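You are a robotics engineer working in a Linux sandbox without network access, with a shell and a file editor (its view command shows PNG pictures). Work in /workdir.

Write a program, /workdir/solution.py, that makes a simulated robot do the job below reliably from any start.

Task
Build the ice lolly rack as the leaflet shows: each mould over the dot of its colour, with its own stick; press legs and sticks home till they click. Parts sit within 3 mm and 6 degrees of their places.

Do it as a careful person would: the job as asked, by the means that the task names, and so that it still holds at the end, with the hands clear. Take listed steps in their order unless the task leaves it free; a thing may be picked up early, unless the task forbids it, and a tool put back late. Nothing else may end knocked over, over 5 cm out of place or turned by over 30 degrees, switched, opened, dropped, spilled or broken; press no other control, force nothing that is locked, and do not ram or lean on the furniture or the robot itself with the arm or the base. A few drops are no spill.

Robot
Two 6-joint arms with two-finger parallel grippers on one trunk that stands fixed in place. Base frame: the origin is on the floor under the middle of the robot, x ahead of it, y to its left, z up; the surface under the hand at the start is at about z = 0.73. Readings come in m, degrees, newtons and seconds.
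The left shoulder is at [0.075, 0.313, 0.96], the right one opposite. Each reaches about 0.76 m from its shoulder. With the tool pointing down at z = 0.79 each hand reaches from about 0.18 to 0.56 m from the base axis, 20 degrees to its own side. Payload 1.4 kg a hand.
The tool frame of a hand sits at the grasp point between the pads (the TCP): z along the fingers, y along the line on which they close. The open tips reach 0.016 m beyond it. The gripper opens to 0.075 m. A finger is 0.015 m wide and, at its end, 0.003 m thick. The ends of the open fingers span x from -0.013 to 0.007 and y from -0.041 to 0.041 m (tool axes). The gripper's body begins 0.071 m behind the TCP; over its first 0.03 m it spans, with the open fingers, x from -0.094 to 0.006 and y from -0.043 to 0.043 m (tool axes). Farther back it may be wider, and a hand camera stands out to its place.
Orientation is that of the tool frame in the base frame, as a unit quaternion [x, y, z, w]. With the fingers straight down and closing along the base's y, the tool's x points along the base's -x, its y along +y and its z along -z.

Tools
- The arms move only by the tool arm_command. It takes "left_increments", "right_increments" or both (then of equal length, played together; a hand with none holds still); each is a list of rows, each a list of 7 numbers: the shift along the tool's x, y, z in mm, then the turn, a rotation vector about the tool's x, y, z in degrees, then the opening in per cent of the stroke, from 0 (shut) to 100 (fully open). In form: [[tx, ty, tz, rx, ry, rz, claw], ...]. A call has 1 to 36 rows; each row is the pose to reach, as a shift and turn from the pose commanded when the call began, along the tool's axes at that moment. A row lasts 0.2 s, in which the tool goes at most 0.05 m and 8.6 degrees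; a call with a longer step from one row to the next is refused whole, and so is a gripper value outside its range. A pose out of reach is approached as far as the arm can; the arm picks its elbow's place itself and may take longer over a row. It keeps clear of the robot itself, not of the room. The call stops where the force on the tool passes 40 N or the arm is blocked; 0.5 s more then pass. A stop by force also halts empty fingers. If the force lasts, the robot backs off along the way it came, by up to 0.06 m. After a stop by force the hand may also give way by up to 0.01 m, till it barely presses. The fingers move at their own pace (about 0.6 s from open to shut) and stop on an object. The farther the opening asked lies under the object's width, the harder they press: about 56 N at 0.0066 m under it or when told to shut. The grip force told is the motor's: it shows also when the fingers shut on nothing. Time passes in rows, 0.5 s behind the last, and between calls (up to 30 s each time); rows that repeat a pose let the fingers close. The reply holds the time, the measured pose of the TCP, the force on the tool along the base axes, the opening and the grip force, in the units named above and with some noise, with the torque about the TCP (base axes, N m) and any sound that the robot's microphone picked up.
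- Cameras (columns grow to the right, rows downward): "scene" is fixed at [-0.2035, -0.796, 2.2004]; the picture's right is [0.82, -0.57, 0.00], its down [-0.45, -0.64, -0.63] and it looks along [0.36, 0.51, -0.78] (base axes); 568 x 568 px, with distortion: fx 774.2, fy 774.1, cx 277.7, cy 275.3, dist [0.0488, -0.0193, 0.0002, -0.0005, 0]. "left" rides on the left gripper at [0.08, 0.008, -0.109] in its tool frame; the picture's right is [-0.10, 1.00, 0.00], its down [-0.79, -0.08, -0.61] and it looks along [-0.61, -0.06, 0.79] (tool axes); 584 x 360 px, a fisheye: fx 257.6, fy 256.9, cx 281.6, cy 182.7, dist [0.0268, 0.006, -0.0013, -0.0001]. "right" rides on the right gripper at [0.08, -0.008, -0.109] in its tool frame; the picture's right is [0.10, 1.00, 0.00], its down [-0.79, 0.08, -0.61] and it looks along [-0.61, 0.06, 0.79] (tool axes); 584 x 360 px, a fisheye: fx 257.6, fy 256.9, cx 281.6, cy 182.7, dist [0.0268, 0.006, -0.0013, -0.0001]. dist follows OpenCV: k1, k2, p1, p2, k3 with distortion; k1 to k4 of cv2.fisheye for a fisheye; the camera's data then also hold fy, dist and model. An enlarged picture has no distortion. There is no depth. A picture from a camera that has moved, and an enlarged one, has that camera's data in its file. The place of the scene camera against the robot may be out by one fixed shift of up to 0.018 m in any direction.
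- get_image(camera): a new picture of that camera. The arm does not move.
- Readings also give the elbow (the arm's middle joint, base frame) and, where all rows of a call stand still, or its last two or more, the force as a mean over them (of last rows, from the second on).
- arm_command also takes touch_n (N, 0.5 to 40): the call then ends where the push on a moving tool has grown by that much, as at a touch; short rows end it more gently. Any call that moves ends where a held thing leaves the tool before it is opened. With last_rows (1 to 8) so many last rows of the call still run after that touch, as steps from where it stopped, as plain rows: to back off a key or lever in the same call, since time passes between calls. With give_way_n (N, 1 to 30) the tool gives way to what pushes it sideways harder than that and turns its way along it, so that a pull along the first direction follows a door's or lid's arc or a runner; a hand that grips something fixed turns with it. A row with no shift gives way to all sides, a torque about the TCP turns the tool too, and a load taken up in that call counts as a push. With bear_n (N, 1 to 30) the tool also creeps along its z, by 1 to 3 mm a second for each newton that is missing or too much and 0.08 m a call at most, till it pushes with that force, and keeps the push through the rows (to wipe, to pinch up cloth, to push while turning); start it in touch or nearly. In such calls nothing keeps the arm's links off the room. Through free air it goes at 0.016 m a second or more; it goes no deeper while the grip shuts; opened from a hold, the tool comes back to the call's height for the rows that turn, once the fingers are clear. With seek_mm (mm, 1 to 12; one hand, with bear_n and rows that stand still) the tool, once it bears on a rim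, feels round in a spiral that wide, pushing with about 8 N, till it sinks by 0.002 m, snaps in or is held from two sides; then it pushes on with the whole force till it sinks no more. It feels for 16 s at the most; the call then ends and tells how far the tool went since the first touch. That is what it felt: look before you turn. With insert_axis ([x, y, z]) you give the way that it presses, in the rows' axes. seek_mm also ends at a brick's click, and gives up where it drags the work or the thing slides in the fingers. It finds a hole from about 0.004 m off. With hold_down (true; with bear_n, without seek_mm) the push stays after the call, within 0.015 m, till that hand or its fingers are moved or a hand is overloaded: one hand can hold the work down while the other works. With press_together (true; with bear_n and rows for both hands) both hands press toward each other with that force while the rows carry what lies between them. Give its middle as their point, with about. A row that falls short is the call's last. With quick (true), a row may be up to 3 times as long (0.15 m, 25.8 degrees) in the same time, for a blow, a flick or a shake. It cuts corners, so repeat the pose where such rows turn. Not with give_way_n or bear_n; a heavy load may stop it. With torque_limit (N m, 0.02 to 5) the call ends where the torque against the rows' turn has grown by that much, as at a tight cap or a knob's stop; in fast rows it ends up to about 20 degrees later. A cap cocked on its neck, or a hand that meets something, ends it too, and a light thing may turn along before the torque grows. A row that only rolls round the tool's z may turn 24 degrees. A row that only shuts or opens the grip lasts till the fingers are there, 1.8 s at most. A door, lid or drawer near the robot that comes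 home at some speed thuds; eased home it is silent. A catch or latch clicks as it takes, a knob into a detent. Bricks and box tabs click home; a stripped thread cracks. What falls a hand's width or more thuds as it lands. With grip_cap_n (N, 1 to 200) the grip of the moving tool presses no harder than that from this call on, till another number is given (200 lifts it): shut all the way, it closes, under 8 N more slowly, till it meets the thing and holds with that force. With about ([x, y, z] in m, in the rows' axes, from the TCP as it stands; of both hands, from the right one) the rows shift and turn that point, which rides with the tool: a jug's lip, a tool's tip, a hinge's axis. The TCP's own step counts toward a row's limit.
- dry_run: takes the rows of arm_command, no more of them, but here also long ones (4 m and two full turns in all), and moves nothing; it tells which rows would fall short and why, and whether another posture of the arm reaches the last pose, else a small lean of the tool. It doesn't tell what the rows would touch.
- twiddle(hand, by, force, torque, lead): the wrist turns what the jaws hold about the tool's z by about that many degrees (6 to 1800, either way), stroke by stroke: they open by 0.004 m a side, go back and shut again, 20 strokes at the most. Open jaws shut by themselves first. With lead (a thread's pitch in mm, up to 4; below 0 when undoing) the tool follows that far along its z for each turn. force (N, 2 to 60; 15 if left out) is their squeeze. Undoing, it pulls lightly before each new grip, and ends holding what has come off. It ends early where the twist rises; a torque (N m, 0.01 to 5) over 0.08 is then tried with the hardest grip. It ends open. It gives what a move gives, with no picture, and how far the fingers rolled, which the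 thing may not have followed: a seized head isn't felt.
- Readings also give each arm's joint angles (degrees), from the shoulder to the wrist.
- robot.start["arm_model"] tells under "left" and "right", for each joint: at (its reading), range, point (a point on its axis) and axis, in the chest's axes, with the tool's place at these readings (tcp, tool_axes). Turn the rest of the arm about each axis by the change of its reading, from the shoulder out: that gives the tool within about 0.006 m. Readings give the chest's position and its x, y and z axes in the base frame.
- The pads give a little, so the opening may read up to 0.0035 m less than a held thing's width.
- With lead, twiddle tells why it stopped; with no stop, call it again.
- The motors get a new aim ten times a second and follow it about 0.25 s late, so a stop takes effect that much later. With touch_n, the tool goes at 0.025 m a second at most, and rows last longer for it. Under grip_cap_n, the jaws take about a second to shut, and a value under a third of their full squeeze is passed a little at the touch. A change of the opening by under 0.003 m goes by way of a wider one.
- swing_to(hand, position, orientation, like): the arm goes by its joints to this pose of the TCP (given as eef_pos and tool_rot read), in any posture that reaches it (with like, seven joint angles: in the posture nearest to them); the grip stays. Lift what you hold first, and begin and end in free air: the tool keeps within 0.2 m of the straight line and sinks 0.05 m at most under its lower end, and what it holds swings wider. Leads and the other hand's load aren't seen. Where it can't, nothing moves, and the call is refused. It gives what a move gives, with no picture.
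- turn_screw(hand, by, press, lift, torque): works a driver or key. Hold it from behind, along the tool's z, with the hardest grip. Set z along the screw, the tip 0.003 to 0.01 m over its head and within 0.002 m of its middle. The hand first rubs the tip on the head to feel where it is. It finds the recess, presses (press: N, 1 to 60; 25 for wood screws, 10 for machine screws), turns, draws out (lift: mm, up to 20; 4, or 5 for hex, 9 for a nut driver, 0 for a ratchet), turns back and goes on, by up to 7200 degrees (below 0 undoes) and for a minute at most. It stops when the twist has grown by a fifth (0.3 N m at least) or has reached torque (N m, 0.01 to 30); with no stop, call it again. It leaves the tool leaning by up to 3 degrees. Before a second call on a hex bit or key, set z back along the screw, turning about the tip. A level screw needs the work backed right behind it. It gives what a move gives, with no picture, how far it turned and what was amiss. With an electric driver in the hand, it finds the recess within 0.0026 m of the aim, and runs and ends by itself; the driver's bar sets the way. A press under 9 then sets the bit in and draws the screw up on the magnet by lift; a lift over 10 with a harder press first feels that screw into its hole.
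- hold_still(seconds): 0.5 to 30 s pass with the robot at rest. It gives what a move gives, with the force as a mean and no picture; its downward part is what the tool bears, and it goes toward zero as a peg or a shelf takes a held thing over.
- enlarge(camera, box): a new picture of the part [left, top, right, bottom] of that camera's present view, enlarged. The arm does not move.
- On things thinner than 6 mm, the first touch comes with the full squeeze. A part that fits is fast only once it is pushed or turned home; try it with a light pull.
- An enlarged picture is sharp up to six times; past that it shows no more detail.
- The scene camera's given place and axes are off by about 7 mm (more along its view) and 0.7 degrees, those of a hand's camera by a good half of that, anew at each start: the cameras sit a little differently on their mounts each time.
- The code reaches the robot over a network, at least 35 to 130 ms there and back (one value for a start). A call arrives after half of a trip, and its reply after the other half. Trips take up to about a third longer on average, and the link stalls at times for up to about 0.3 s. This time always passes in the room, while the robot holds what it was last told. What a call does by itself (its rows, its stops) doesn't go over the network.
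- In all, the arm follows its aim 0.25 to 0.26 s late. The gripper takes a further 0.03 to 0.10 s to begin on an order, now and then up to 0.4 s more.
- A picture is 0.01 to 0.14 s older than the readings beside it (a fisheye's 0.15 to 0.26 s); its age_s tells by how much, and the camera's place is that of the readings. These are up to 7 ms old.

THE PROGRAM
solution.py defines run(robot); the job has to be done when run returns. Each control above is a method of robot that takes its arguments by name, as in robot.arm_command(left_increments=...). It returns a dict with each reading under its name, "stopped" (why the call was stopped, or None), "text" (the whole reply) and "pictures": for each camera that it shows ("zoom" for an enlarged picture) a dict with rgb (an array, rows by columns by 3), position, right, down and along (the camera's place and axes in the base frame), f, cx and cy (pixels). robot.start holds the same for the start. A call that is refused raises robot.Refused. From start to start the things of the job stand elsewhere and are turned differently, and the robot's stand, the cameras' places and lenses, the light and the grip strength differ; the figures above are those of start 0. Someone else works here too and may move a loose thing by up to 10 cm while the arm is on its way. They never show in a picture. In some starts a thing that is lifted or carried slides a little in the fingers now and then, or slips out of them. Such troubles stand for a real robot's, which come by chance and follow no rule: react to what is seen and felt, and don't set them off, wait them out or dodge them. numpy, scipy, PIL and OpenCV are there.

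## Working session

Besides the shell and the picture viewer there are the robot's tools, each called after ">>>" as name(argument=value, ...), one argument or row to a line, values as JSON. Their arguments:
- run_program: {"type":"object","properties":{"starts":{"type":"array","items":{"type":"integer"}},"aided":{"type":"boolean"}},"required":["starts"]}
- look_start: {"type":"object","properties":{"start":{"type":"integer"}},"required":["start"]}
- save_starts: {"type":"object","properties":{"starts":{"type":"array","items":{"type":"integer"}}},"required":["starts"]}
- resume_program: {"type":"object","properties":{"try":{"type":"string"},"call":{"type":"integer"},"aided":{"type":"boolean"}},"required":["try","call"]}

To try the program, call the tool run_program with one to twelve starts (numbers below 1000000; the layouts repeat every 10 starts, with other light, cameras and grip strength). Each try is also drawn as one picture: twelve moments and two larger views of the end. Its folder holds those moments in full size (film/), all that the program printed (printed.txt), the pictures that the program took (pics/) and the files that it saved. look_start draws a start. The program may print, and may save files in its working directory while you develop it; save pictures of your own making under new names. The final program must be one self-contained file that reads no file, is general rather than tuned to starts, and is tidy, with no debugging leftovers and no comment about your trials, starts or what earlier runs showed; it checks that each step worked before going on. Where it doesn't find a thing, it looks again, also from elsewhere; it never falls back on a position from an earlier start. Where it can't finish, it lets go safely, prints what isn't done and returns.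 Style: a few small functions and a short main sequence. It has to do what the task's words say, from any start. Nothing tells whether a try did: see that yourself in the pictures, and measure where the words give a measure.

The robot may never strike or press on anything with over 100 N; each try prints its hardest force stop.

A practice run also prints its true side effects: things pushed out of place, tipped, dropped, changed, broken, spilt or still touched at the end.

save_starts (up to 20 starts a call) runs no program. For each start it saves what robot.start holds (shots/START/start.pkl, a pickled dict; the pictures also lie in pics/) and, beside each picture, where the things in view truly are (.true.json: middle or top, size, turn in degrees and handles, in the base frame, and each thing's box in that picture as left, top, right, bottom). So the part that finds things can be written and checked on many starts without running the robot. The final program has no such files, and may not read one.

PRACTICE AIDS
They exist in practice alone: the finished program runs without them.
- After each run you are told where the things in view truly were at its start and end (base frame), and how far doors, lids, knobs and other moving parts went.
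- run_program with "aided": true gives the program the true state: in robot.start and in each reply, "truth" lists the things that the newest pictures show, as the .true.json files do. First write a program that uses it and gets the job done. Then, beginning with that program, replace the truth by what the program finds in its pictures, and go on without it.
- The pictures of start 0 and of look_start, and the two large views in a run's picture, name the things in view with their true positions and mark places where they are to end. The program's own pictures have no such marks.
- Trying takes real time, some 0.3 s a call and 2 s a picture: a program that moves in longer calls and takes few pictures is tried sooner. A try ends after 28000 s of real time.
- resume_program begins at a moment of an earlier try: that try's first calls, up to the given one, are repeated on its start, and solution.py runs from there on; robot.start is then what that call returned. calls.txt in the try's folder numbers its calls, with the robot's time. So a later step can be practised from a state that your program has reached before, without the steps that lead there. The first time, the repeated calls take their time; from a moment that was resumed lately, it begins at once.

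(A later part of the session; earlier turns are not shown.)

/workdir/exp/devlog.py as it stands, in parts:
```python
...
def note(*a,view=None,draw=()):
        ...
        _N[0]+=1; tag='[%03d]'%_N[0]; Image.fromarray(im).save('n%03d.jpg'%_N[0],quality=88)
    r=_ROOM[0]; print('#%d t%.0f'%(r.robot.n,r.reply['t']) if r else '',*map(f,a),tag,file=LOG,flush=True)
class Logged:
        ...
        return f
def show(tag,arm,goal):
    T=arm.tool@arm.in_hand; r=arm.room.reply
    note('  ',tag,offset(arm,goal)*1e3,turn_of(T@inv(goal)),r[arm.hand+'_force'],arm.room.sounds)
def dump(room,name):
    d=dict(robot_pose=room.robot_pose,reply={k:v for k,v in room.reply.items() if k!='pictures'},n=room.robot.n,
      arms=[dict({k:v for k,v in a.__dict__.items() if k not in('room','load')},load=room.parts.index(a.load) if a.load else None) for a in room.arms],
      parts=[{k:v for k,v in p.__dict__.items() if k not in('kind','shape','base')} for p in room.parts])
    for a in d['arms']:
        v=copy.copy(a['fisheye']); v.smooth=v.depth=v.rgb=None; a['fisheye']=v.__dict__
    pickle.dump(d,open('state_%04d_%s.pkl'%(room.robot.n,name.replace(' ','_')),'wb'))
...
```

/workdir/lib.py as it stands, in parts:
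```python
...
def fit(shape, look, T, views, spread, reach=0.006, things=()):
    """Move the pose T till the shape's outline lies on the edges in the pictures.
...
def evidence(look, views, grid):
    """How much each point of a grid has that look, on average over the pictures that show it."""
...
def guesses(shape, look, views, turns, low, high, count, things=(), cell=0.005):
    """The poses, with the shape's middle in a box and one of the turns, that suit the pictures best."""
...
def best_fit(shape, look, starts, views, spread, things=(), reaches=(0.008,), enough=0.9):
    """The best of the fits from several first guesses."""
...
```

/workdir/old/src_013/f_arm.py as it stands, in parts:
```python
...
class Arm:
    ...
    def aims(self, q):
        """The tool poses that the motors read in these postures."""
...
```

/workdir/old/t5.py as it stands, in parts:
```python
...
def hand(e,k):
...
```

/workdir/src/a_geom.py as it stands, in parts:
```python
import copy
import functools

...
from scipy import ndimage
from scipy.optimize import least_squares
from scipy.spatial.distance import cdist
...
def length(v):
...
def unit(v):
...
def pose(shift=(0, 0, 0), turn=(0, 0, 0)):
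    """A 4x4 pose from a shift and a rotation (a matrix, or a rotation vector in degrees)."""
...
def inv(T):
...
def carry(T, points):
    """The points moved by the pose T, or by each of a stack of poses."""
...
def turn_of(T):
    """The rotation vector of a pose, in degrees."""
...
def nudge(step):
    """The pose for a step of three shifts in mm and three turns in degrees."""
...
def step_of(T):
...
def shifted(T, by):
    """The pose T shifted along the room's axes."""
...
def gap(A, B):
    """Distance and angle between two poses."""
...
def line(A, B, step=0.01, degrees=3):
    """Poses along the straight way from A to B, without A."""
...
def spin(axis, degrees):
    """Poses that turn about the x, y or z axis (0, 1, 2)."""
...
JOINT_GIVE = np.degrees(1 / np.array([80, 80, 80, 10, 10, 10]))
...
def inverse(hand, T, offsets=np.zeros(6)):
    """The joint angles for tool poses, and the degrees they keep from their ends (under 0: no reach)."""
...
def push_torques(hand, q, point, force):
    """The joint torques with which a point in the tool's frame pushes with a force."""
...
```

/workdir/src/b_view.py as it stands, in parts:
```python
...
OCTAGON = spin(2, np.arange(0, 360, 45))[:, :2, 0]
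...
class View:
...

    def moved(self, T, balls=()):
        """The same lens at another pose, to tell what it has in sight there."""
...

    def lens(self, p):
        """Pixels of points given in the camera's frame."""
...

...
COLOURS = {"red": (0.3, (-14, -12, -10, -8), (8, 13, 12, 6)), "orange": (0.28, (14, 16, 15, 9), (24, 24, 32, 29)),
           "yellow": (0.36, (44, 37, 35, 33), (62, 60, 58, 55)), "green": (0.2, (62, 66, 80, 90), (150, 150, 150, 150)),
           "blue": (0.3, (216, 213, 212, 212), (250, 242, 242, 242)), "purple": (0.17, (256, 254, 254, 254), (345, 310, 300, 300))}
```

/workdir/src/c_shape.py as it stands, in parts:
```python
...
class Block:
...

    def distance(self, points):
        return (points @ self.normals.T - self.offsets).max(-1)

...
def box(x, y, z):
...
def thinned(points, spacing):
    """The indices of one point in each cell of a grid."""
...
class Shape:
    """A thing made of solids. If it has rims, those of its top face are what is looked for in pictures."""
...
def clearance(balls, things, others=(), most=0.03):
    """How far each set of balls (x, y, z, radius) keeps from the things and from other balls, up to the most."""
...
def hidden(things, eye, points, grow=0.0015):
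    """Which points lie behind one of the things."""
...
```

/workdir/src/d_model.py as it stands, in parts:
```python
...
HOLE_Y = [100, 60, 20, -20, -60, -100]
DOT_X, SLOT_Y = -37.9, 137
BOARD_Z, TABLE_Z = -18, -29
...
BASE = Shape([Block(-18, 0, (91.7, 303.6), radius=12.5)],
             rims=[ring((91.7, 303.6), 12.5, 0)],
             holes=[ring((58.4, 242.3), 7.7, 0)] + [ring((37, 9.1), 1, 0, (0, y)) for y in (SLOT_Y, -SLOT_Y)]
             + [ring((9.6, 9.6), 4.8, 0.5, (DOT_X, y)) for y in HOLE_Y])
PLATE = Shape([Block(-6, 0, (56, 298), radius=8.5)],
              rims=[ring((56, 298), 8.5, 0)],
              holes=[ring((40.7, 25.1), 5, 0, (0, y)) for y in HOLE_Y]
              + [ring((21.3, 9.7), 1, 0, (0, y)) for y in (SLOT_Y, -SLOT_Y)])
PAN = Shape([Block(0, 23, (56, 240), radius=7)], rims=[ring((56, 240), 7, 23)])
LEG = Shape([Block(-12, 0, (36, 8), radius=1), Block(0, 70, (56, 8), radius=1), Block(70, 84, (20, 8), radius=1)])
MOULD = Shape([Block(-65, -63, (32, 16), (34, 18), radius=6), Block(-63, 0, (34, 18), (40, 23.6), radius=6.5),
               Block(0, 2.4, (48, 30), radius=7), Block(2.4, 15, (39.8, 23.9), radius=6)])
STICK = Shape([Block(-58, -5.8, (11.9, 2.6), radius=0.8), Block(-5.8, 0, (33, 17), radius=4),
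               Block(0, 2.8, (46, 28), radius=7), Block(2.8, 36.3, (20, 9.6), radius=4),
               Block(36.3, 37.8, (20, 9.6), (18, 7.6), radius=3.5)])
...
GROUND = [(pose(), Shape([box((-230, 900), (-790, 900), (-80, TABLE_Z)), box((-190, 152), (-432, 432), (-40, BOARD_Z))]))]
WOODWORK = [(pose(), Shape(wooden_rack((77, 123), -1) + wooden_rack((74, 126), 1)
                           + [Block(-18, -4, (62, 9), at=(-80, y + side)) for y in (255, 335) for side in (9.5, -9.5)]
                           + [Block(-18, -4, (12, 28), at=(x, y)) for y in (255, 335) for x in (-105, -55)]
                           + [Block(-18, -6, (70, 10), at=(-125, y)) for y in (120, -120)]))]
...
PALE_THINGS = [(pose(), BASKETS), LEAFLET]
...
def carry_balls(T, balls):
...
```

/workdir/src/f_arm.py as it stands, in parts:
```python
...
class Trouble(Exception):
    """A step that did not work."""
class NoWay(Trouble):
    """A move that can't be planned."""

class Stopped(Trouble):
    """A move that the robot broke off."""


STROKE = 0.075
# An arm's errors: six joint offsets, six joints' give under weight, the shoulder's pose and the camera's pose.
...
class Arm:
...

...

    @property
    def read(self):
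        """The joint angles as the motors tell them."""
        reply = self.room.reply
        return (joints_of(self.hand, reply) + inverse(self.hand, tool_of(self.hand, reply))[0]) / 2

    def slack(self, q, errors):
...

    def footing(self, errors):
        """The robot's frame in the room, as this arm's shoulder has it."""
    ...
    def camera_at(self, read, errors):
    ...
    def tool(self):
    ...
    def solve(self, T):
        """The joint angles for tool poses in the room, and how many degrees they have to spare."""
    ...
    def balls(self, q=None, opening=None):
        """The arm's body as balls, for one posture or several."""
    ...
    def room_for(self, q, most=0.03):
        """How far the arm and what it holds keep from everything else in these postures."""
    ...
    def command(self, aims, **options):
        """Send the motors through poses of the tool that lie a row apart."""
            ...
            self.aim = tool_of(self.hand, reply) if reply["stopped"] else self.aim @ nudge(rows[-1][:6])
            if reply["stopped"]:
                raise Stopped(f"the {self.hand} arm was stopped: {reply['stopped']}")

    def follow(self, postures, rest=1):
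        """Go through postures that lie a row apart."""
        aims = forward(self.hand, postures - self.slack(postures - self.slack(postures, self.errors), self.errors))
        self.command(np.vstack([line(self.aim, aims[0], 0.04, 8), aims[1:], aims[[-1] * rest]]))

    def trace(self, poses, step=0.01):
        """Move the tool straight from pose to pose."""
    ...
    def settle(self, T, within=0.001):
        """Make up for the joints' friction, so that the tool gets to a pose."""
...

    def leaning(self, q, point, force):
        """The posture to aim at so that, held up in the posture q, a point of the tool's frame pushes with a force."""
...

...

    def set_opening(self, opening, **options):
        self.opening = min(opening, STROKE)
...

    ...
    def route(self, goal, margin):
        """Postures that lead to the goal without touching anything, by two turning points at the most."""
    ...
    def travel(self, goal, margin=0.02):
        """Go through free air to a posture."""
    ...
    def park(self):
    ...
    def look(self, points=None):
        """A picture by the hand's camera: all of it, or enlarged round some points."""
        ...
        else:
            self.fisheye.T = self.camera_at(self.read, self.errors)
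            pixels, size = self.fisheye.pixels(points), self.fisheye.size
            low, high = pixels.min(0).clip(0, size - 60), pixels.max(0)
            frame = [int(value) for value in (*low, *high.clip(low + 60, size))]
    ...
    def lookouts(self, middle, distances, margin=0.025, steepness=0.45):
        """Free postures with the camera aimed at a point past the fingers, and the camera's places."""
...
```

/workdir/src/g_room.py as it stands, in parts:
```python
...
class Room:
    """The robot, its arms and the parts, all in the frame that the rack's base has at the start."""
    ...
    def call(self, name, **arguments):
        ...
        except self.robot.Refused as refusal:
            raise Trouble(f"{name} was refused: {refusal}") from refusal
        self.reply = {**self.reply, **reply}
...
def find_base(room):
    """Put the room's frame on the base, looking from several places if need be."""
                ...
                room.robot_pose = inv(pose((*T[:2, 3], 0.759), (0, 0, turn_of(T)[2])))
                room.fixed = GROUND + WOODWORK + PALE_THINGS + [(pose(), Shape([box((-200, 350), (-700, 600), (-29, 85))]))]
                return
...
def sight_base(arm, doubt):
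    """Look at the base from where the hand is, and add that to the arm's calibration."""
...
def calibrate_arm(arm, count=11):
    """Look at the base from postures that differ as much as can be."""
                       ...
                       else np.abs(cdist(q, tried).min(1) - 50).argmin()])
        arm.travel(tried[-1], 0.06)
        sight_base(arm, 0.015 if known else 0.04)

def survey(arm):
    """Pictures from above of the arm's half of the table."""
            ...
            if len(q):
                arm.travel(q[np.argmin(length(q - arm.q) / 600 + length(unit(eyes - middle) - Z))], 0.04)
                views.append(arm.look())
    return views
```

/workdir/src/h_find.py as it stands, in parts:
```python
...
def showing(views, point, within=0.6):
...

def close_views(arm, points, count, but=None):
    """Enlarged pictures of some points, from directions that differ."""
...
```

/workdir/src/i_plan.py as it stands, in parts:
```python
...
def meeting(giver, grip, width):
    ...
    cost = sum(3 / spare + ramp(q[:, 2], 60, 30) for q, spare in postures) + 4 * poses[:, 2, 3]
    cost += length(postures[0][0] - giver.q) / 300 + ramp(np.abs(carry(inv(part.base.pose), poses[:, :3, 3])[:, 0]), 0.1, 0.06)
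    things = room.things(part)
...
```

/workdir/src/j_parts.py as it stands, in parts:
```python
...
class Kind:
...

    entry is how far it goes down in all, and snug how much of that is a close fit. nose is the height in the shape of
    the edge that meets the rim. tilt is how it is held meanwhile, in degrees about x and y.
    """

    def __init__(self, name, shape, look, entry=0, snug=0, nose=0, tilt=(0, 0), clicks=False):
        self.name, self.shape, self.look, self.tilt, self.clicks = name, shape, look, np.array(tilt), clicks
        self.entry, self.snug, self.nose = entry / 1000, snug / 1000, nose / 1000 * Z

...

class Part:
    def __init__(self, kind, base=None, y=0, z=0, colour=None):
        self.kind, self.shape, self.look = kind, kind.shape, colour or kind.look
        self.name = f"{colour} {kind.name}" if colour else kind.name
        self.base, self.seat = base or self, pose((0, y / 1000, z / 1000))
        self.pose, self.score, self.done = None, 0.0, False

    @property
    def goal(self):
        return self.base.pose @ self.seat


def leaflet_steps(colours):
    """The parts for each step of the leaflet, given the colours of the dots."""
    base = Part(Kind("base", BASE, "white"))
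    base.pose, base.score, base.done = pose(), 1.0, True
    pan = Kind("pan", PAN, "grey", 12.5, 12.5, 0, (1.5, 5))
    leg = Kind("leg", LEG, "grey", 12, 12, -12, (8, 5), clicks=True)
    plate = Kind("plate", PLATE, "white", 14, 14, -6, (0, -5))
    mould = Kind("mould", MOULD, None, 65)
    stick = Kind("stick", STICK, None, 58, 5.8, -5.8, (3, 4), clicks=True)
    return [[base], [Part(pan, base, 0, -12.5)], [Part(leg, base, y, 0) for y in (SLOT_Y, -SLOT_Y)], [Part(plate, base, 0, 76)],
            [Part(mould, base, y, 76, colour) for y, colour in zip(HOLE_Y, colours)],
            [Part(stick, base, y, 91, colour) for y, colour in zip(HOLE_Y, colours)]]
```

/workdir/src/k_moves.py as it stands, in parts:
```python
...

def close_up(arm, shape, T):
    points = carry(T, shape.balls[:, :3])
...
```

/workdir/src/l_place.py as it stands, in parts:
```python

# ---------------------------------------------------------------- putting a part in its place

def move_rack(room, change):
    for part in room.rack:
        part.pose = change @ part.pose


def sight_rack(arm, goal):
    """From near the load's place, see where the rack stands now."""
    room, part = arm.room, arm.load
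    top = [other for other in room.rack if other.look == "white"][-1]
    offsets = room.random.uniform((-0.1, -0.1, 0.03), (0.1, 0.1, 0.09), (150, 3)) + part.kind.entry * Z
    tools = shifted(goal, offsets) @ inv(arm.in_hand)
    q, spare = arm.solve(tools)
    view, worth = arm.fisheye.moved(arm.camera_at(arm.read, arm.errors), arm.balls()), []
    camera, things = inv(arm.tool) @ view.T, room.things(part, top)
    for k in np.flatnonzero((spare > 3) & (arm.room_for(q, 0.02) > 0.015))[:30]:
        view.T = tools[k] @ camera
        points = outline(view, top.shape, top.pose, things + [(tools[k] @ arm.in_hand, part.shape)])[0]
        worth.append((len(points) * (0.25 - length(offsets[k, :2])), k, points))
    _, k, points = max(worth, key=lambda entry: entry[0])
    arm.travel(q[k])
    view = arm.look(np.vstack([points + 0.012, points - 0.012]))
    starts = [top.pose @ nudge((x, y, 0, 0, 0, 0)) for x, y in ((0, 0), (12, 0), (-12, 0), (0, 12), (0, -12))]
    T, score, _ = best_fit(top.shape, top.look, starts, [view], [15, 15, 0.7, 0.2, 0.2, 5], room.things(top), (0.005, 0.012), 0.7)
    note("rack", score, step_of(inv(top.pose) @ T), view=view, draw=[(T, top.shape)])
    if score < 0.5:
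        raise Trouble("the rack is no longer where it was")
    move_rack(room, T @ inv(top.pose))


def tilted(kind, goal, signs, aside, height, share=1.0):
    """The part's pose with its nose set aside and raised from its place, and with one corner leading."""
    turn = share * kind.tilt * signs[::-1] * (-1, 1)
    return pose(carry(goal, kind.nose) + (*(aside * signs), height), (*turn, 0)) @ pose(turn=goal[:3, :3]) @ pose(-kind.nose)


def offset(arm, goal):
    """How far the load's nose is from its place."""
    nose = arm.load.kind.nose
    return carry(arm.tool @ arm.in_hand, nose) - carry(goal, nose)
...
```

```bash
cd /workdir; python3 - <<'E'
p='src/c_shape.py'; s=open(p).read()
s+='''

def shaded(balls, eye, points):
    """Which points lie behind one of the balls."""
    ways = points - eye
    share = ((balls[:, :3] - eye) @ ways.T / (ways ** 2).sum(1)).clip(0, 1)
    return (length(eye + share[..., None] * ways - balls[:, None, :3]) < balls[:, 3:] + 0.002).any(0)
'''
s=s.replace('''    def distance(self, points):
        return np.min([solid''','''    def points(self, T, wider=0.0):
        """Points on the skin of the shape at the pose T, or so much farther out."""
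        points = self.balls[:, :3]
        return carry(T, points + wider * unit(points - self.middle))

    def distance(self, points):
        return np.min([solid''')
open(p,'w').write(s)

p='src/d_model.py'; s=open(p).read()
s=s.replace("STAND = ","UNSEEN_PARTS = [(pose(), Shape([box((-200, 350), (-700, 600), (-29, 85))]))]\nSTAND = ")
open(p,'w').write(s)

p='src/g_room.py'; s=open(p).read()
s=s.replace("room.fixed = GROUND + WOODWORK + PALE_THINGS + [(pose(), Shape([box((-200, 350), (-700, 600), (-29, 85))]))]","room.fixed = GROUND + WOODWORK + PALE_THINGS + UNSEEN_PARTS")
s=s.replace('''    @property
    def rack(self):
        """The base and the parts that sit on it."""
        return [part for part in self.parts if part.done]
''','''    def move_rack(self, change):
        """Shift the base and all that sits on it, keeping it level."""
        base = change @ self.parts[0].pose
        for part in self.parts:
            if part.done:
                part.pose = pose(base[:3, 3], (0, 0, turn_of(base)[2])) @ part.seat
''')
s=s.replace('''                arm.travel(q[np.argmin(length(q - arm.q) / 600 + length(unit(eyes - middle) - Z))], 0.04)
                views.append(arm.look())
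    return views''','''                with contextlib.suppress(NoWay):
                    arm.travel(q[np.argmin(length(q - arm.q) / 600 + length(unit(eyes - middle) - Z))], 0.04)
                    views.append(arm.look())
    return views


def dot_colours(views):
    """The colours of the dots on the base, from its +y end on."""
    dots = np.array([[[(DOT_X + dx, y + dy, 0) for dx in (-2, 0, 2) for dy in (-2, 0, 2)] for y in HOLE_Y]]) / 1000
    votes = np.array([evidence(colour, showing(views, np.zeros(3), 0.45), dots)[0].mean(1) for colour in COLOURS])
    return [list(COLOURS)[k] for k in linear_sum_assignment(-votes.T)[1]]''')
s=s.replace('''        arm.travel(tried[-1], 0.06)
        sight_base(arm, 0.015 if known else 0.04)''','''        with contextlib.suppress(NoWay):
            arm.travel(tried[-1], 0.06)
            sight_base(arm, 0.015 if known else 0.04)''')
open(p,'w').write(s)
p='src/a_geom.py'; s=open(p).read()
s=s.replace("import copy\n","import contextlib\nimport copy\n").replace("import least_squares","import least_squares, linear_sum_assignment")
open(p,'w').write(s)

p='src/h_find.py'; s=open(p).read()
a=s.index('def close_views(')
s=s[:a]+'''def refit(room, part, views, spread):
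    """The best pose near the one that the part is thought to have, and the share of its outline that shows there."""
    starts = [part.pose] + [part.pose @ pose((0, 0, 0.07), (180, 0, 0))] * (part.shape is LEG)
    return best_fit(part.shape, part.look, starts, views, [spread] * 6, room.things(part), (0.006,), 1)[:2]


def find_parts(room, views, high=TABLE_HIGH):
    """Find in pictures of the whole table each loose part that is not where it was."""
    loose = sorted((part for part in room.parts if not part.done), key=lambda part: (part.look not in COLOURS, -part.shape.radius))
    for part in loose:
        if part.pose is not None and refit(room, part, showing(views, carry(part.pose, part.shape.middle))[:7], 4)[1] < 0.45:
            part.pose, part.score = None, 0.0
    for least in (0.45, 0.25):
        for part in loose:
            if part.score < 0.65:
                T, part.score = recognise(room, part, views, high=high)
                part.pose = T if part.score > least else None


def close_views(arm, points, count, but=None, margin=0.02, steepness=0.5):
    """Enlarged pictures of some points, from directions that differ."""
    middle, things, other = (points.min(0) + points.max(0)) / 2, arm.room.things(but), arm.other.balls()
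    size = length(points - middle).max()
    q, eyes = (column[:150] for column in arm.lookouts(middle, (0.14 + 0.7 * size, 0.23 + 0.7 * size), margin, steepness))
    sights = unit(eyes - middle)
    marks = points[thinned(points, size / 3)] + 0.003 * Z
    cost = 3 * np.array([(hidden(things, eye, marks, 0) | shaded(other, eye, marks)).mean() for eye in eyes]) - 0.3 * sights[:, 2]
    views = []
    for _ in range(3 * count):
        if len(views) < count and len(q):
            k = np.argmin(cost + length(q - arm.q) / 300)
            cost += 3 * (0.8 - length(sights - sights[k])).clip(0)
            with contextlib.suppress(NoWay):
                arm.travel(q[k])
                views.append(arm.look(points + 0.015 * unit(points - middle)))
    return views


def inspect(room, part):
    """Look at a part from close by, and round there if it isn't where it was. Tells if it was found."""
    shape, middle = part.shape, carry(part.pose, part.shape.middle)
    arm = room.arms[int(carry(inv(room.robot_pose), middle)[1] < 0)]
    arm.other.park()
    if arm.opening > 0.03:
        arm.set_opening(0.02)
    views = close_views(arm, shape.points(part.pose), 2, part)
    T, score = refit(room, part, views, 7)
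    note("inspect", score, view=views[0] if views else None, draw=[(part.pose if T is None else T, shape)])
    for reach, enough in ((0.02, 0.8), (0.13, 0.6)):
        if score < enough and views:
            if reach > 0.1:
                views += close_views(arm, middle + 0.11 * np.c_[OCTAGON, np.zeros(8)], 3, part)
            low, high = np.maximum(middle - reach, TABLE_LOW), middle + (reach, reach, 0.03)
            T, score = max((T, score), recognise(room, part, views, low, high), key=lambda found: found[1])
            note("inspect wider", reach, score, view=views[-1], draw=[(part.pose if T is None else T, shape)])
    part.pose, part.score = (T, score) if score > 0.55 else (None, 0.0)
    return part.pose is not None


def locate(room, part):
    """Make sure where a loose part is, looking over the whole table if need be."""
    if part.pose is None or not inspect(room, part):
        find_parts(room, survey(room.arms[0]) + survey(room.arms[1]), TABLE_HIGH + 0.07 * Z)
        if part.pose is None or not inspect(room, part):
            raise Trouble(f"the {part.name} is not to be seen")


def find_rack(arm):
    """Look for the rack round the place where it was."""
    room, base = arm.room, arm.room.parts[0]
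    views = close_views(arm, BASE.points(base.pose, 0.08), 3, base, steepness=0.7)
    middle, best = carry(base.pose, BASE.middle), (None, 0.0)
    for T in guesses(BASE, "white", views, spin(2, turn_of(base.pose)[2] + np.arange(-45, 46, 3)), middle - (0.11, 0.11, 0), middle + (0.11, 0.11, 0), 12):
        on_it = [(T @ part.seat, part.shape) for part in room.parts[1:] if part.done]
        best = max(best, fit(BASE, "white", T, views, [20, 20, 1, 0.2, 0.2, 6], 0.012, on_it)[:2], key=lambda found: found[1])
    note("find rack", best[1], view=views[0], draw=[(best[0], BASE)])
    if best[1] > 0.5:
        room.move_rack(best[0] @ inv(base.pose))
'''
open(p,'w').write(s)

p='src/f_arm.py'; s=open(p).read()
s=s.replace('''STROKE = 0.075''','''class Dropped(Trouble):
    """A load that is no longer in the hand."""


STROKE = 0.075''')
s=s.replace('''            if reply["stopped"]:
                raise Stopped''','''            if reply["stopped"]:
                note("STOPPED", self.hand, reply["stopped"], self.width)
                if self.load and self.opening == 0 and self.width < 0.001:
                    self.lose()
                raise Stopped''')
s=s.replace('''    def follow(self''','''    def lose(self):
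        """Note that the load has fallen, and look for it under the hand next."""
        part, self.load = self.load, None
        T = self.tool @ self.in_hand
        part.pose, part.score = shifted(T, -carry(T, part.shape.middle) * Z), 0.0
        raise Trouble(f"the {part.name} has left the hand")

    def follow(self''').replace('''class Dropped(Trouble):
    """A load that is no longer in the hand."""


''','').replace('''class Stopped(Trouble):
    """A move that the robot broke off."""


''','').replace("raise Stopped(","raise Trouble(")
s=s.replace('''            self.fisheye.T = self.camera_at(self.read, self.errors)
            pixels, size = self.fisheye.pixels(points), self.fisheye.size
''','''            pixels, size = self.fisheye.lens(carry(inv(self.camera_at(self.read, self.errors)), points)), self.fisheye.size
''')
open(p,'w').write(s)
p='src/b_view.py'; s=open(p).read()
a=s.index('    def moved(self'); b=s.index('    def lens(self')
s=s[:a]+s[b:]
open(p,'w').write(s)

p='src/j_parts.py'; s=open(p).read()
a=s.index('class Part:')
s=s[:a]+'''class Part:
    """A part, its seat in the base's frame, and the part that it goes onto."""

    def __init__(self, kind, onto=None, y=0, z=0, colour=None):
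        self.kind, self.shape, self.look = kind, kind.shape, colour or kind.look
        self.name = f"{colour} {kind.name}" if colour else kind.name
        self.onto, self.seat = onto, pose((0, y / 1000, z / 1000))
        self.pose, self.score, self.done, self.failures = None, 0.0, False, 0

    @property
    def goal(self):
        return self.onto.goal @ inv(self.onto.seat) @ self.seat if self.onto else self.pose


def leaflet_steps(colours):
    """The parts for each step of the leaflet, given the colours of the dots."""
    base = Part(Kind("base", BASE, "white"))
    base.pose, base.score, base.done = pose(), 1.0, True
    pan = Part(Kind("pan", PAN, "grey", 12.5, 12.5, (0, 0), (1.5, 5)), base, 0, -12.5)
    leg = Kind("leg", LEG, "grey", 12, 12, (0, -12), (8, 5), clicks=True)
    plate = Part(Kind("plate", PLATE, "white", 14, 14, (SLOT_Y, -6), (-7, -5)), base, 0, 76)
    mould = Kind("mould", MOULD, None, 65)
    stick = Kind("stick", STICK, None, 58, 5.8, (0, -5.8), (3, 4), clicks=True)
    moulds = [Part(mould, plate, y, 76, colour) for y, colour in zip(HOLE_Y, colours)]
    sticks = [Part(stick, onto, y, 91, onto.look) for y, onto in zip(HOLE_Y, moulds)]
    return [[base], [pan], [Part(leg, base, y, 0) for y in (SLOT_Y, -SLOT_Y)], [plate], moulds, sticks]
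'''
s=s.replace("nose=0, tilt","nose=(0, 0), tilt").replace("nose / 1000 * Z","np.array([0, *nose]) / 1000")
s=s.replace('''nose is the height in the shape of
    the edge that meets the rim.''','''nose is the place (y, z) in the
    shape that meets its seat first.''')
open(p,'w').write(s)

p='src/i_plan.py'; s=open(p).read()
s=s.replace("carry(inv(part.base.pose), poses[:, :3, 3])","carry(inv(part.goal), poses[:, :3, 3])")
open(p,'w').write(s)

p='src/k_moves.py'; s=open(p).read()
a=s.index('def close_up(')
s=s[:a]+'''def withdraw(arm):
    """Draw the hand, with what it holds, into free air."""
    load = arm.load and carry_balls(arm.in_hand, arm.load.shape.balls)
    way = way_out(arm, arm.tool, max(arm.opening, arm.width), arm.room.things(arm.load), load)
    arm.trace([shifted(arm.tool, 0.04 * Z) if arm.load else backed(arm.tool, 0.04)] if way is None else way, 0.009)


def let_go(arm, wider=0.009):
    """Open the fingers a little and draw the hand away."""
    arm.set_opening(arm.width + wider)
    arm.load.pose = arm.load.goal if arm.load.done else arm.tool @ arm.in_hand
    arm.load = None
    withdraw(arm)


def watch(arm, *more):
    """Measure with the other hand's camera how the load lies in the hand. Returns the pictures, which show more points too."""
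    part, T = arm.load, arm.tool @ arm.in_hand
    views = close_views(arm.other, np.vstack([part.shape.points(T), *more]), 2, part, 0.04, 0.15)
    if len(views) < 2:
        views.append(arm.look(part.shape.points(T, 0.015)))
    slips = [arm.tool @ pose(PAD_POINT) @ nudge((x, 0, z, 0, turn, 0)) @ pose(-PAD_POINT) @ arm.in_hand
             for turn in (0, 10, -10, 25, -25, 45, -45, 70, -70) for x, z in ((0, 0), (0, 8), (8, 0), (-8, 0))]
    found, score, _ = best_fit(part.shape, part.look, slips, views, [5] * 6, arm.room.things(part), (0.006,), 0.72)
    for view in views: note("watch", score, step_of(inv(arm.tool) @ found @ inv(arm.in_hand)) if score else "", arm.width, view=view, draw=[(T if found is None else found, part.shape)])
    if score < 0.45:
        if arm.width < 0.001:
            arm.lose()
        raise Trouble(f"the {part.name} is not seen well in the hand")
    arm.in_hand = inv(arm.tool) @ found
    return views


def grasp(arm, part, grip, width, way_in, square):
    """Go to a part, see just where it is, and shut the fingers on it. square is the grip without its skew."""
    planned = part.pose
    arm.travel(arm.solve(way_in[1])[0])
    view = arm.look(part.shape.points(planned, 0.014))
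    T, score, _ = best_fit(part.shape, part.look, [planned], [view], [1.5] * 6, arm.room.things(part), (0.005, 0.008), 0.7)
    note("pre-grasp", score, step_of(inv(planned) @ T) if score else "", view=view, draw=[(planned if T is None else T, part.shape)])
    if score < 0.4:
        raise Trouble(f"the {part.name} is no longer where it was")
    arm.trace([T @ inv(planned) @ way_in[0], T @ grip], 0.007)
    arm.settle(T @ grip, 0.0015)
    miss, opening = step_of(inv(arm.tool) @ T @ grip), arm.opening
    if length(miss[:3]) < 6:
        arm.set_opening(0)
    note("gripped", miss, arm.width, width)
    if length(miss[:3]) >= 6 or abs(arm.width - width) > 0.005:
        arm.set_opening(opening)
        arm.trace(T @ inv(planned) @ way_in, 0.007)
        raise Trouble(f"the fingers have missed the {part.name}")
    arm.load, arm.in_hand = part, nudge(miss * (1, 0, 1, 0, 1, 0)) @ inv(square)
    return T @ inv(planned)


def pick_up(arm, part, numbers):
    """Pick a part up with a grip. Returns False, with nothing touched, if there is no way to it."""
    arm.other.park()
    things = arm.room.things(part)
    (grip, square), (width, _), _ = part.kind.grips.make(numbers * np.array([[1] * 7, [1] * 5 + [0] * 2]))
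    opening, T = opening_for(width, numbers), part.pose @ grip
    way_in = way_out(arm, T, opening, things + [(part.pose, part.shape)])
    lift = way_out(arm, T, width, things if part.failures < 2 else arm.room.fixed, carry_balls(inv(grip), part.shape.balls))
    if way_in is None or lift is None:
        return False
    arm.set_opening(opening)
    try:
        arm.route(arm.solve(way_in[1])[0], 0.02)
    except NoWay:
        return False
    arm.trace(grasp(arm, part, grip, width, way_in, square) @ lift, 0.009)
    return True


def fetch(room, part):
    """Pick the part up in the way that suits the rest of its journey best. A hard one is left for later at first."""
    options, grips = [], part.kind.grips
    for arm in room.arms:
        numbers, costs = pick_grips(arm, part, room.things(part))
        able = np.flatnonzero(costs < (10 if part.failures else 2.5))[:40]
        if len(able):
            T, width, _ = grips.make(numbers[able] * (1, 1, 1, 1, 1, 0, 0))
            onward = place_costs(arm, part, T, width).min(0)
            if (costs[able] + onward).min() > costs[0] + 2.5:
                after = onward_costs(arm.other, part)
                onward = np.minimum(onward, [(grips.beside(*grip) + after).min() for grip in zip(T, width)])
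            options += zip(costs[able] + onward, [arm] * len(able), numbers[able])
    for cost, arm, numbers in sorted(options, key=lambda option: option[0])[:20]:
        note("try", arm.hand, cost, numbers)
        if cost < 20 and pick_up(arm, part, numbers):
            return arm
    raise NoWay(f"neither hand can get at the {part.name}")


def hand_over(giver, grip, width, T):
    """Pass the load at the pose T to the other hand, which takes it with a grip; not so if it has slid in the fingers."""
    taker, part, before = giver.other, giver.load, giver.in_hand
    if clearance(giver.balls(giver.solve(T @ inv(before))[0])[None], [], taker.balls(), 0.1)[0] < 0.1:
        taker.park()
    giver.travel(giver.solve(T @ inv(before))[0])
    taker.set_opening(width + 0.012)
    watch(giver)
    far, angle = gap(before, giver.in_hand)
    if far > 0.004 or angle > 6:
        return giver
    part.pose = giver.tool @ giver.in_hand
    grasp(taker, part, grip, width, np.array([backed(part.pose @ grip, by) for by in (0.03, 0.06)]), grip)
    let_go(giver, 0.012)
    return taker


def ready_hand(arm):
    """Pass the load from hand to hand till it is held so that it can go into its place."""
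    part, grips = arm.load, arm.load.kind.grips
    for _ in range(7):
        grip, width = inv(arm.in_hand), arm.width + 0.001
        own = place_costs(arm, part, grip[None], np.array([width])).min()
        passed = grips.beside(grip, width) + onward_costs(arm.other, part) if own > 3 else np.zeros(0)
        better = [k for k in np.argsort(passed)[:30] if passed[k] < (own - 0.5 if own < 10 else 20)]
        meetings = ((k, meeting(arm, grips.T[k], grips.width[k])) for k in better)
        k, T = next(((k, T) for k, T in meetings if T is not None), (None, None))
        note("own", arm.hand, own, "pass", None if k is None else (passed[k], grips.width[k], step_of(grips.T[k]), step_of(T)))
        if T is None and own < 10:
            return arm
        if T is None:
            break
        arm = hand_over(arm, grips.T[k], grips.width[k], T)
        dump(arm.room, "passed " + part.name)
    raise NoWay(f"the {part.name} can't be brought into a fitting grip")


def put_down(arm):
    """Lay the load on a free spot of the board."""
    room, shape = arm.room, arm.load.shape
    arm.other.park()
    poses = ANY_WAY_UP[room.random.integers(len(ANY_WAY_UP), size=9000)] @ pose(-shape.middle)
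    height = -shape.points(poses)[..., 2].min(1)
    poses = shifted(poses, np.c_[room.random.uniform((-0.16, -0.4), (0.05, 0.4), (len(poses), 2)), height + BOARD_Z / 1000 + 0.001])
    keep = np.flatnonzero(arm.solve(shifted(poses, 0.05 * Z) @ inv(arm.in_hand))[1] > 3)
    keep = keep[np.argsort(height[keep])[:1500]]
    space = clearance(carry_balls(poses[keep], shape.balls), room.things(arm.load)[len(GROUND):], most=0.04)
    cost = pose_costs(arm, poses[keep] @ inv(arm.in_hand), arm.width + 0.009, room.things(arm.load))
    T = poses[keep[np.argmin(cost + 100 * height[keep] + 0.05 / space.clip(0.001))]] @ inv(arm.in_hand)
    arm.travel(arm.solve(shifted(T, 0.05 * Z))[0])
    arm.trace([T], 0.007)
    let_go(arm)
'''
open(p,'w').write(s)

open('src/l_place.py','w').write('''

# ---------------------------------------------------------------- putting a part in its place

CORNERS = np.array([(1, 1), (-1, -1), (1, -1), (-1, 1)])
ASIDE, SUNK = 0.0035, 0.005
SIDE_FORCES = np.array([(0, 0), (0.7, 0.7), (1.4, 1.4), (2, 2), (2, -1.5), (2.5, 2.5)])


def held_at(arm, nose, shift, turn=(0, 0, 0)):
    """The tool's pose with the load's nose shifted from its place, and the load turned about the nose."""
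    return arm.load.goal @ pose(nose + shift, turn) @ pose(-nose) @ inv(arm.in_hand)


def offset(arm, nose, T=None):
    """How far the load's nose is from its place, now or with the tool at T."""
    return carry(inv(arm.load.goal) @ (arm.tool if T is None else T) @ arm.in_hand, nose) - nose


def push(arm, nose, T, force, rows):
    arm.push(T, carry(arm.in_hand, nose), arm.load.goal[:3, :3] @ force, rows)


def feel_in(arm, nose, low, inside, toward):
    """Lower the tool to the pose low, then draw the nose sideways till it sinks to the pose inside. Tells if it did."""
    arm.trace([low], 0.0025)
    show("low", arm, nose)
    for force in SIDE_FORCES * toward:
        push(arm, nose, inside, (*force, -2.5), 4)
        show("feel %s" % force, arm, nose)
        off = offset(arm, nose) - offset(arm, nose, inside)
        if off[2] < 0.0018 or (off[:2] * toward).max() > 0.005:
            break
    return off[2] < 0.0018


def leading(kind, corner):
    """The nose and the turn with which a part goes toward a corner of its seat."""
    return kind.nose * (1, -corner[1], 1), np.r_[kind.tilt * corner[::-1] * (-1, 1), 0]


def easy_corners(arm):
    """The corners of the seat, those first toward which the arm tilts the load most easily."""
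    kind, poses = arm.load.kind, []
    for corner in CORNERS:
        nose, turn = leading(kind, corner)
        poses += [held_at(arm, nose, (*(-ASIDE * corner), height), turn) for height in (kind.snug, kind.entry + 0.008)]
    return CORNERS[np.argsort(pose_costs(arm, np.array(poses), arm.width, arm.room.things(arm.load)).reshape(4, 2).sum(1))]


def ease_in(arm, corner):
    """Dip a corner of the tilted load into its seat, and draw it to the seat's sides. Tells if it sank in."""
    kind = arm.load.kind
    nose, turn = leading(kind, corner)
    above, over, low = (held_at(arm, nose, (*(-ASIDE * corner), height), turn)
                        for height in (kind.entry + 0.01, kind.snug + 0.007, kind.snug - 0.003))
    arm.trace([above, over], 0.006)
    show("over", arm, nose)
    if not feel_in(arm, nose, low, held_at(arm, nose, (0, 0, kind.snug - SUNK), turn), corner):
        return False
    if not nose[1]:
        return True
    # The plate now hangs on one leg, and its other end is let down in the same way.
    first, span = np.r_[offset(arm, nose)[:2], 0.004], 2 * abs(nose[1])
    over, low, inside = (held_at(arm, nose, first, np.r_[np.degrees((height - first[2]) / span), 0, np.degrees(aside / span) * corner[0]] * corner[1] + turn * Y)
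                         for height, aside in ((kind.snug + 0.007, ASIDE), (kind.snug - 0.003, ASIDE), (kind.snug - SUNK, 0)))
    arm.trace([over], 0.004)
    show("over 2", arm, nose * (1, -1, 1))
    return feel_in(arm, nose * (1, -1, 1), low, inside, corner * (1, -1))


def press_home(arm):
    """Set the load upright and press it down, harder and harder if it is to click. Tells if it is home."""
    room, kind = arm.room, arm.load.kind
    nose = kind.nose * Z
    push(arm, nose, held_at(arm, nose, offset(arm, nose)), -1.5 * Z, 7)
    show("upright", arm, nose)
    for force in (4, 8, 12, 17, 23, 30) if kind.clicks else (3, 5):
        if "snap" not in room.sounds and (force < 10 or offset(arm, nose)[2] < 0.005):
            push(arm, nose, held_at(arm, nose, offset(arm, nose)), -force * Z, 4)
            show("press %g" % force, arm, nose)
    return "snap" in room.sounds if kind.clicks else offset(arm, nose)[2] < 0.003


def line_up(arm):
    """Hold the load over its place, and measure both with the other hand's camera."""
    room, part, onto = arm.room, arm.load, arm.load.onto
    q = arm.solve(held_at(arm, np.zeros(3), (part.kind.entry + 0.022) * Z))[0]
    if clearance(arm.balls(q)[None], [], arm.other.balls(), 0.04)[0] < 0.035:
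        arm.other.park()
    arm.travel(q)
    seat = part.shape.points(part.goal, 0.015)
    views = watch(arm, seat[seat[:, 2] > onto.shape.points(onto.pose)[:, 2].max() - 0.02])
    starts = [onto.pose @ pose((x, y, 0)) for x, y in [(0, 0), *(0.009 * OCTAGON)]]
    T, score, _ = best_fit(onto.shape, onto.look, starts, views, [4, 4, 1, 0.05, 0.05, 0.5 if onto.shape.rim else 0.05],
                           room.things(onto), (0.006,), 0.6)
    for view in views: note("onto", score, step_of(inv(onto.pose) @ T) if score else "", view=view, draw=[(onto.pose if T is None else T, onto.shape)])
    if score < 0.4:
        find_rack(arm.other)
        raise Trouble(f"the {onto.name} is no longer where it was")
    room.move_rack(T @ inv(onto.pose))


def put_in(arm):
    """Bring the load into its place and let go of it there."""
    room, part, kind = arm.room, arm.load, arm.load.kind
    costs = place_costs(arm, part, inv(arm.in_hand)[None], np.array([arm.width]))[:, 0]
    arm.in_hand = arm.in_hand @ HALF_TURNS[costs.argmin()]
    for attempt in range(4):
        line_up(arm)
        if place_costs(arm, part, inv(arm.in_hand)[None], np.array([arm.width]))[0, 0] > 13:
            raise Trouble(f"the {part.name} has slid in the fingers")
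        dump(room, "above " + part.name)
        room.sounds = ""
        if not kind.snug:
            arm.trace([held_at(arm, kind.nose, height * Z) for height in (kind.entry + 0.01, 0.001)], 0.007)
        part.done = (not kind.snug or ease_in(arm, easy_corners(arm)[attempt])) and press_home(arm) or "snap" in room.sounds
        push(arm, kind.nose, arm.tool, np.zeros(3), 5)
        show("relaxed", arm, kind.nose * Z)
        if part.done:
            return let_go(arm)
        arm.trace([shifted(arm.tool, (kind.entry + 0.02 - offset(arm, kind.nose * Z)[2]) * Z)], 0.006)
    raise Trouble(f"the {part.name} does not go into its place")


def sits(room, part, views):
    """Whether the pictures show the part in its place."""
    T, score, _ = fit(part.shape, part.look, part.goal, views, [1] * 6, 0.004, room.things(part))
    note("sits", part.name, score, step_of(inv(part.goal) @ T), view=views[0], draw=[(T, part.shape)])
    return score > 0.35 and gap(T, part.goal)[0] < 0.005
''')

open('src/m_main.py','w').write('''

# ---------------------------------------------------------------- the job

def take_stock(room):
    """Calibrate the arms, read the dots and find the parts. Returns the steps of the leaflet."""
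    find_base(room)
    views = []
    for arm in room.arms:
        calibrate_arm(arm)
        views += survey(arm)
    steps = leaflet_steps(dot_colours(views))
    room.fixed, room.parts = GROUND + WOODWORK + PALE_THINGS, sum(steps, [])
    find_parts(room, views)
    note([(part.name, round(float(part.score), 2)) for part in room.parts])
    dump(room, "surveyed")
    return steps


def bring(room, part):
    """Take a part from wherever it is to its place, and see that it sits there."""
    arm = next((arm for arm in room.arms if arm.load is part), None)
    if arm is None:
        locate(room, part)
        arm = fetch(room, part)
        dump(room, "held " + part.name)
    arm = ready_hand(arm)
    put_in(arm)
    points = part.shape.points(part.goal)
    if not sits(room, part, [arm.other.look(part.shape.points(part.goal, 0.015))]):
        arm.other.park()
        find_rack(arm)
        part.done = sits(room, part, close_views(arm, points, 2, part))
    if not part.done:
        raise Trouble(f"the {part.name} does not sit in its place")
    dump(room, "done " + part.name)


def get_clear(room, keep):
    """After a step that failed, bring the hands into free air, and lay down what they hold unless it is to be kept."""
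    for arm in sorted(room.arms, key=lambda arm: arm.load is not None):
        with contextlib.suppress(Trouble):
            if arm.load and (arm.load.done or arm.other.load):
                let_go(arm)
            elif arm.room_for(arm.q[None], 0.02)[0] < 0.012:
                withdraw(arm)
            if arm.load and not keep:
                put_down(arm)


def do_step(room, parts):
    """Fit the parts of one step. One that makes trouble is tried again, after the others unless it is in a hand."""
    waiting = [part for part in parts if part.onto and part.onto.done and not part.done]
    while waiting:
        part = waiting.pop(0)
        note("=====", part.name, part.failures)
        try:
            bring(room, part)
        except Trouble as trouble:
            print(f"{trouble}.")
            note("TROUBLE", trouble)
            part.failures += 1
            get_clear(room, keep=part.failures % 3 > 0)
            if part.failures < 9 and not part.done:
                waiting.insert(0 if any(arm.load for arm in room.arms) else len(waiting), part)


def build(room, steps):
    for step in steps:
        do_step(room, step)
        if not any(part.done for part in step) or (len(step) < 3 and not all(part.done for part in step)):
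            return


def run(robot):
    room = Room(robot)
    try:
        build(room, take_stock(room))
    except Trouble as trouble:
        print(f"{trouble}.")
    get_clear(room, keep=False)
    for arm in room.arms:
        with contextlib.suppress(Trouble):
            arm.park()
    missing = [part.name for part in room.parts if not part.done] if room.parts else ["all parts"]
    print("Not in place: " + ", ".join(missing) + "." if missing else "The rack is built.")
''')

p='src/f_arm.py'; s=open(p).read()
a=s.index('    def leaning('); b=s.index('    def set_opening(')
s=s[:a]+'''    def push(self, T, point, force, rows):
        """Aim so far beyond the pose T that, held up there, a point of the tool's frame pushes with a force."""
        q, aim = self.solve(T)[0], inverse(self.hand, self.aim)[0]
        torques = push_torques(self.hand, q, point, force @ self.footing(self.errors)[:3, :3])
        self.follow(np.linspace(aim + self.slack(aim, self.errors), q + (JOINT_GIVE + self.errors[6:12]) * torques, rows + 1)[1:])

'''+s[b:]
s=s.replace('''        self.command(np.vstack([line(self.aim, aims[0], 0.04, 8), aims[1:], aims[[-1] * rest]]))''','''        self.command(np.vstack([line(a, b, 0.045, 8.4) for a, b in zip([self.aim, *aims], [*aims, aims[-1]])]))''').replace("def follow(self, postures, rest=1):","def follow(self, postures):")
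open(p,'w').write(s)

p='exp/devlog.py'; s=open(p).read()
a=s.index('def show('); b=s.index('def dump(')
s=s[:a]+'''def show(tag,arm,nose):
    r=arm.room.reply
    note('  ',tag,offset(arm,nose)*1e3,turn_of(inv(arm.load.goal)@arm.tool@arm.in_hand),r[arm.hand+'_force'],arm.room.sounds)
'''+s[b:]
s=s.replace("('kind','shape','base')","('kind','shape','onto')").replace("print('#%d t%.0f'%(r.robot.n,r.reply['t']) if r else ''","print('#%d t%.0f r%.0f c%.0f'%(r.robot.n,r.reply['t'],time.time()-r.robot.t0,time.process_time()) if r else ''")
s=s.replace("v.smooth=v.depth=v.rgb=None","v.smooth=v.depth=v.rgb=None; v.maps={}")
s+='''_run=run; _init=Room.__init__
def _init2(self,robot): _init(self,robot); _ROOM[0]=self
Room.__init__=_init2
def run(robot):
    try: _run(Logged(robot))
    except Exception: traceback.print_exc(file=LOG); LOG.flush(); print('CRASH')
'''
open(p,'w').write(s)
E
./build.sh exp/devlog.py; python3 - <<'E'
import pickle,sys
sys.path.insert(0,'/workdir')
d=pickle.load(open('/workdir/shots/0/start.pkl','rb')); print(d.keys()); print(d['text'][:1500])
E
grep -n "^#*.*enlarge" -A3 runs/018_start7/replies.txt | head -12
```

```text
dict_keys(['stopped', 'text', 't', 'left_eef_pos', 'left_tool_rot', 'left_force', 'left_torque', 'left_opening', 'left_grip_force', 'left_joint angles', 'left_elbow', 'right_eef_pos', 'right_tool_rot', 'right_force', 'right_torque', 'right_opening', 'right_grip_force', 'right_joint angles', 'right_elbow', 'chest position', 'chest axes', 'pictures', 'arm_model'])
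t: 0.0
left_eef_pos: [0.2388, 0.4947, 0.9874]
left_tool_rot: [0.0, 1.0, 0.009, -0.001]
left_force: [-0.2, 0.0, -0.6]
left_torque: [-0.01, -0.01, 0.02]
left_opening: 0.0751
left_grip_force: 0.1
left_joint angles: [-40.7, 4.6, 0.0, 98.2, 76.7, 90.8, -40.7]
left_elbow: [0.0914, 0.3266, 1.2259]
right_eef_pos: [0.3227, -0.089, 0.9594]
right_tool_rot: [0.0, 1.0, -0.001, 0.003]
right_force: [0.0, 0.2, 1.1]
right_torque: [0.0, 0.01, -0.01]
right_opening: 0.0751
right_grip_force: 0.0
right_joint angles: [34.7, 22.1, 0.0, 82.8, 74.9, 90.3, 34.6]
right_elbow: [0.1557, -0.2327, 1.2068]
chest position: [-0.0001, -0.0, 0.9598]
chest axes: [[1.0, -0.0004, 0.0], [0.0004, 1.0, 0.0], [0.0, 0.0, 1.0]]
46:## 146 enlarge {'camera': 'right', 'box': [171, 0, 349, 187]} 
47- 
48-## 147 arm_command {'right_increments': (9, [-87.15, 64.915, 41.762, 28.585, 36.444, 11.213, 5.333])} 
49- t: 213.6
--
93:## 149 enlarge {'camera': 'right', 'box': [205, 0, 366, 199]} 
94- 
95-## 150 arm_command {'right_increments': (3, [0.0, 0.0, 0.0, -0.0, -0.0, 0.0, 94.156])} 
96- t: 219.0
--
186:## 154 enlarge {'camera': 'right', 'box': [222, 0, 334, 217]} 
187- 
```

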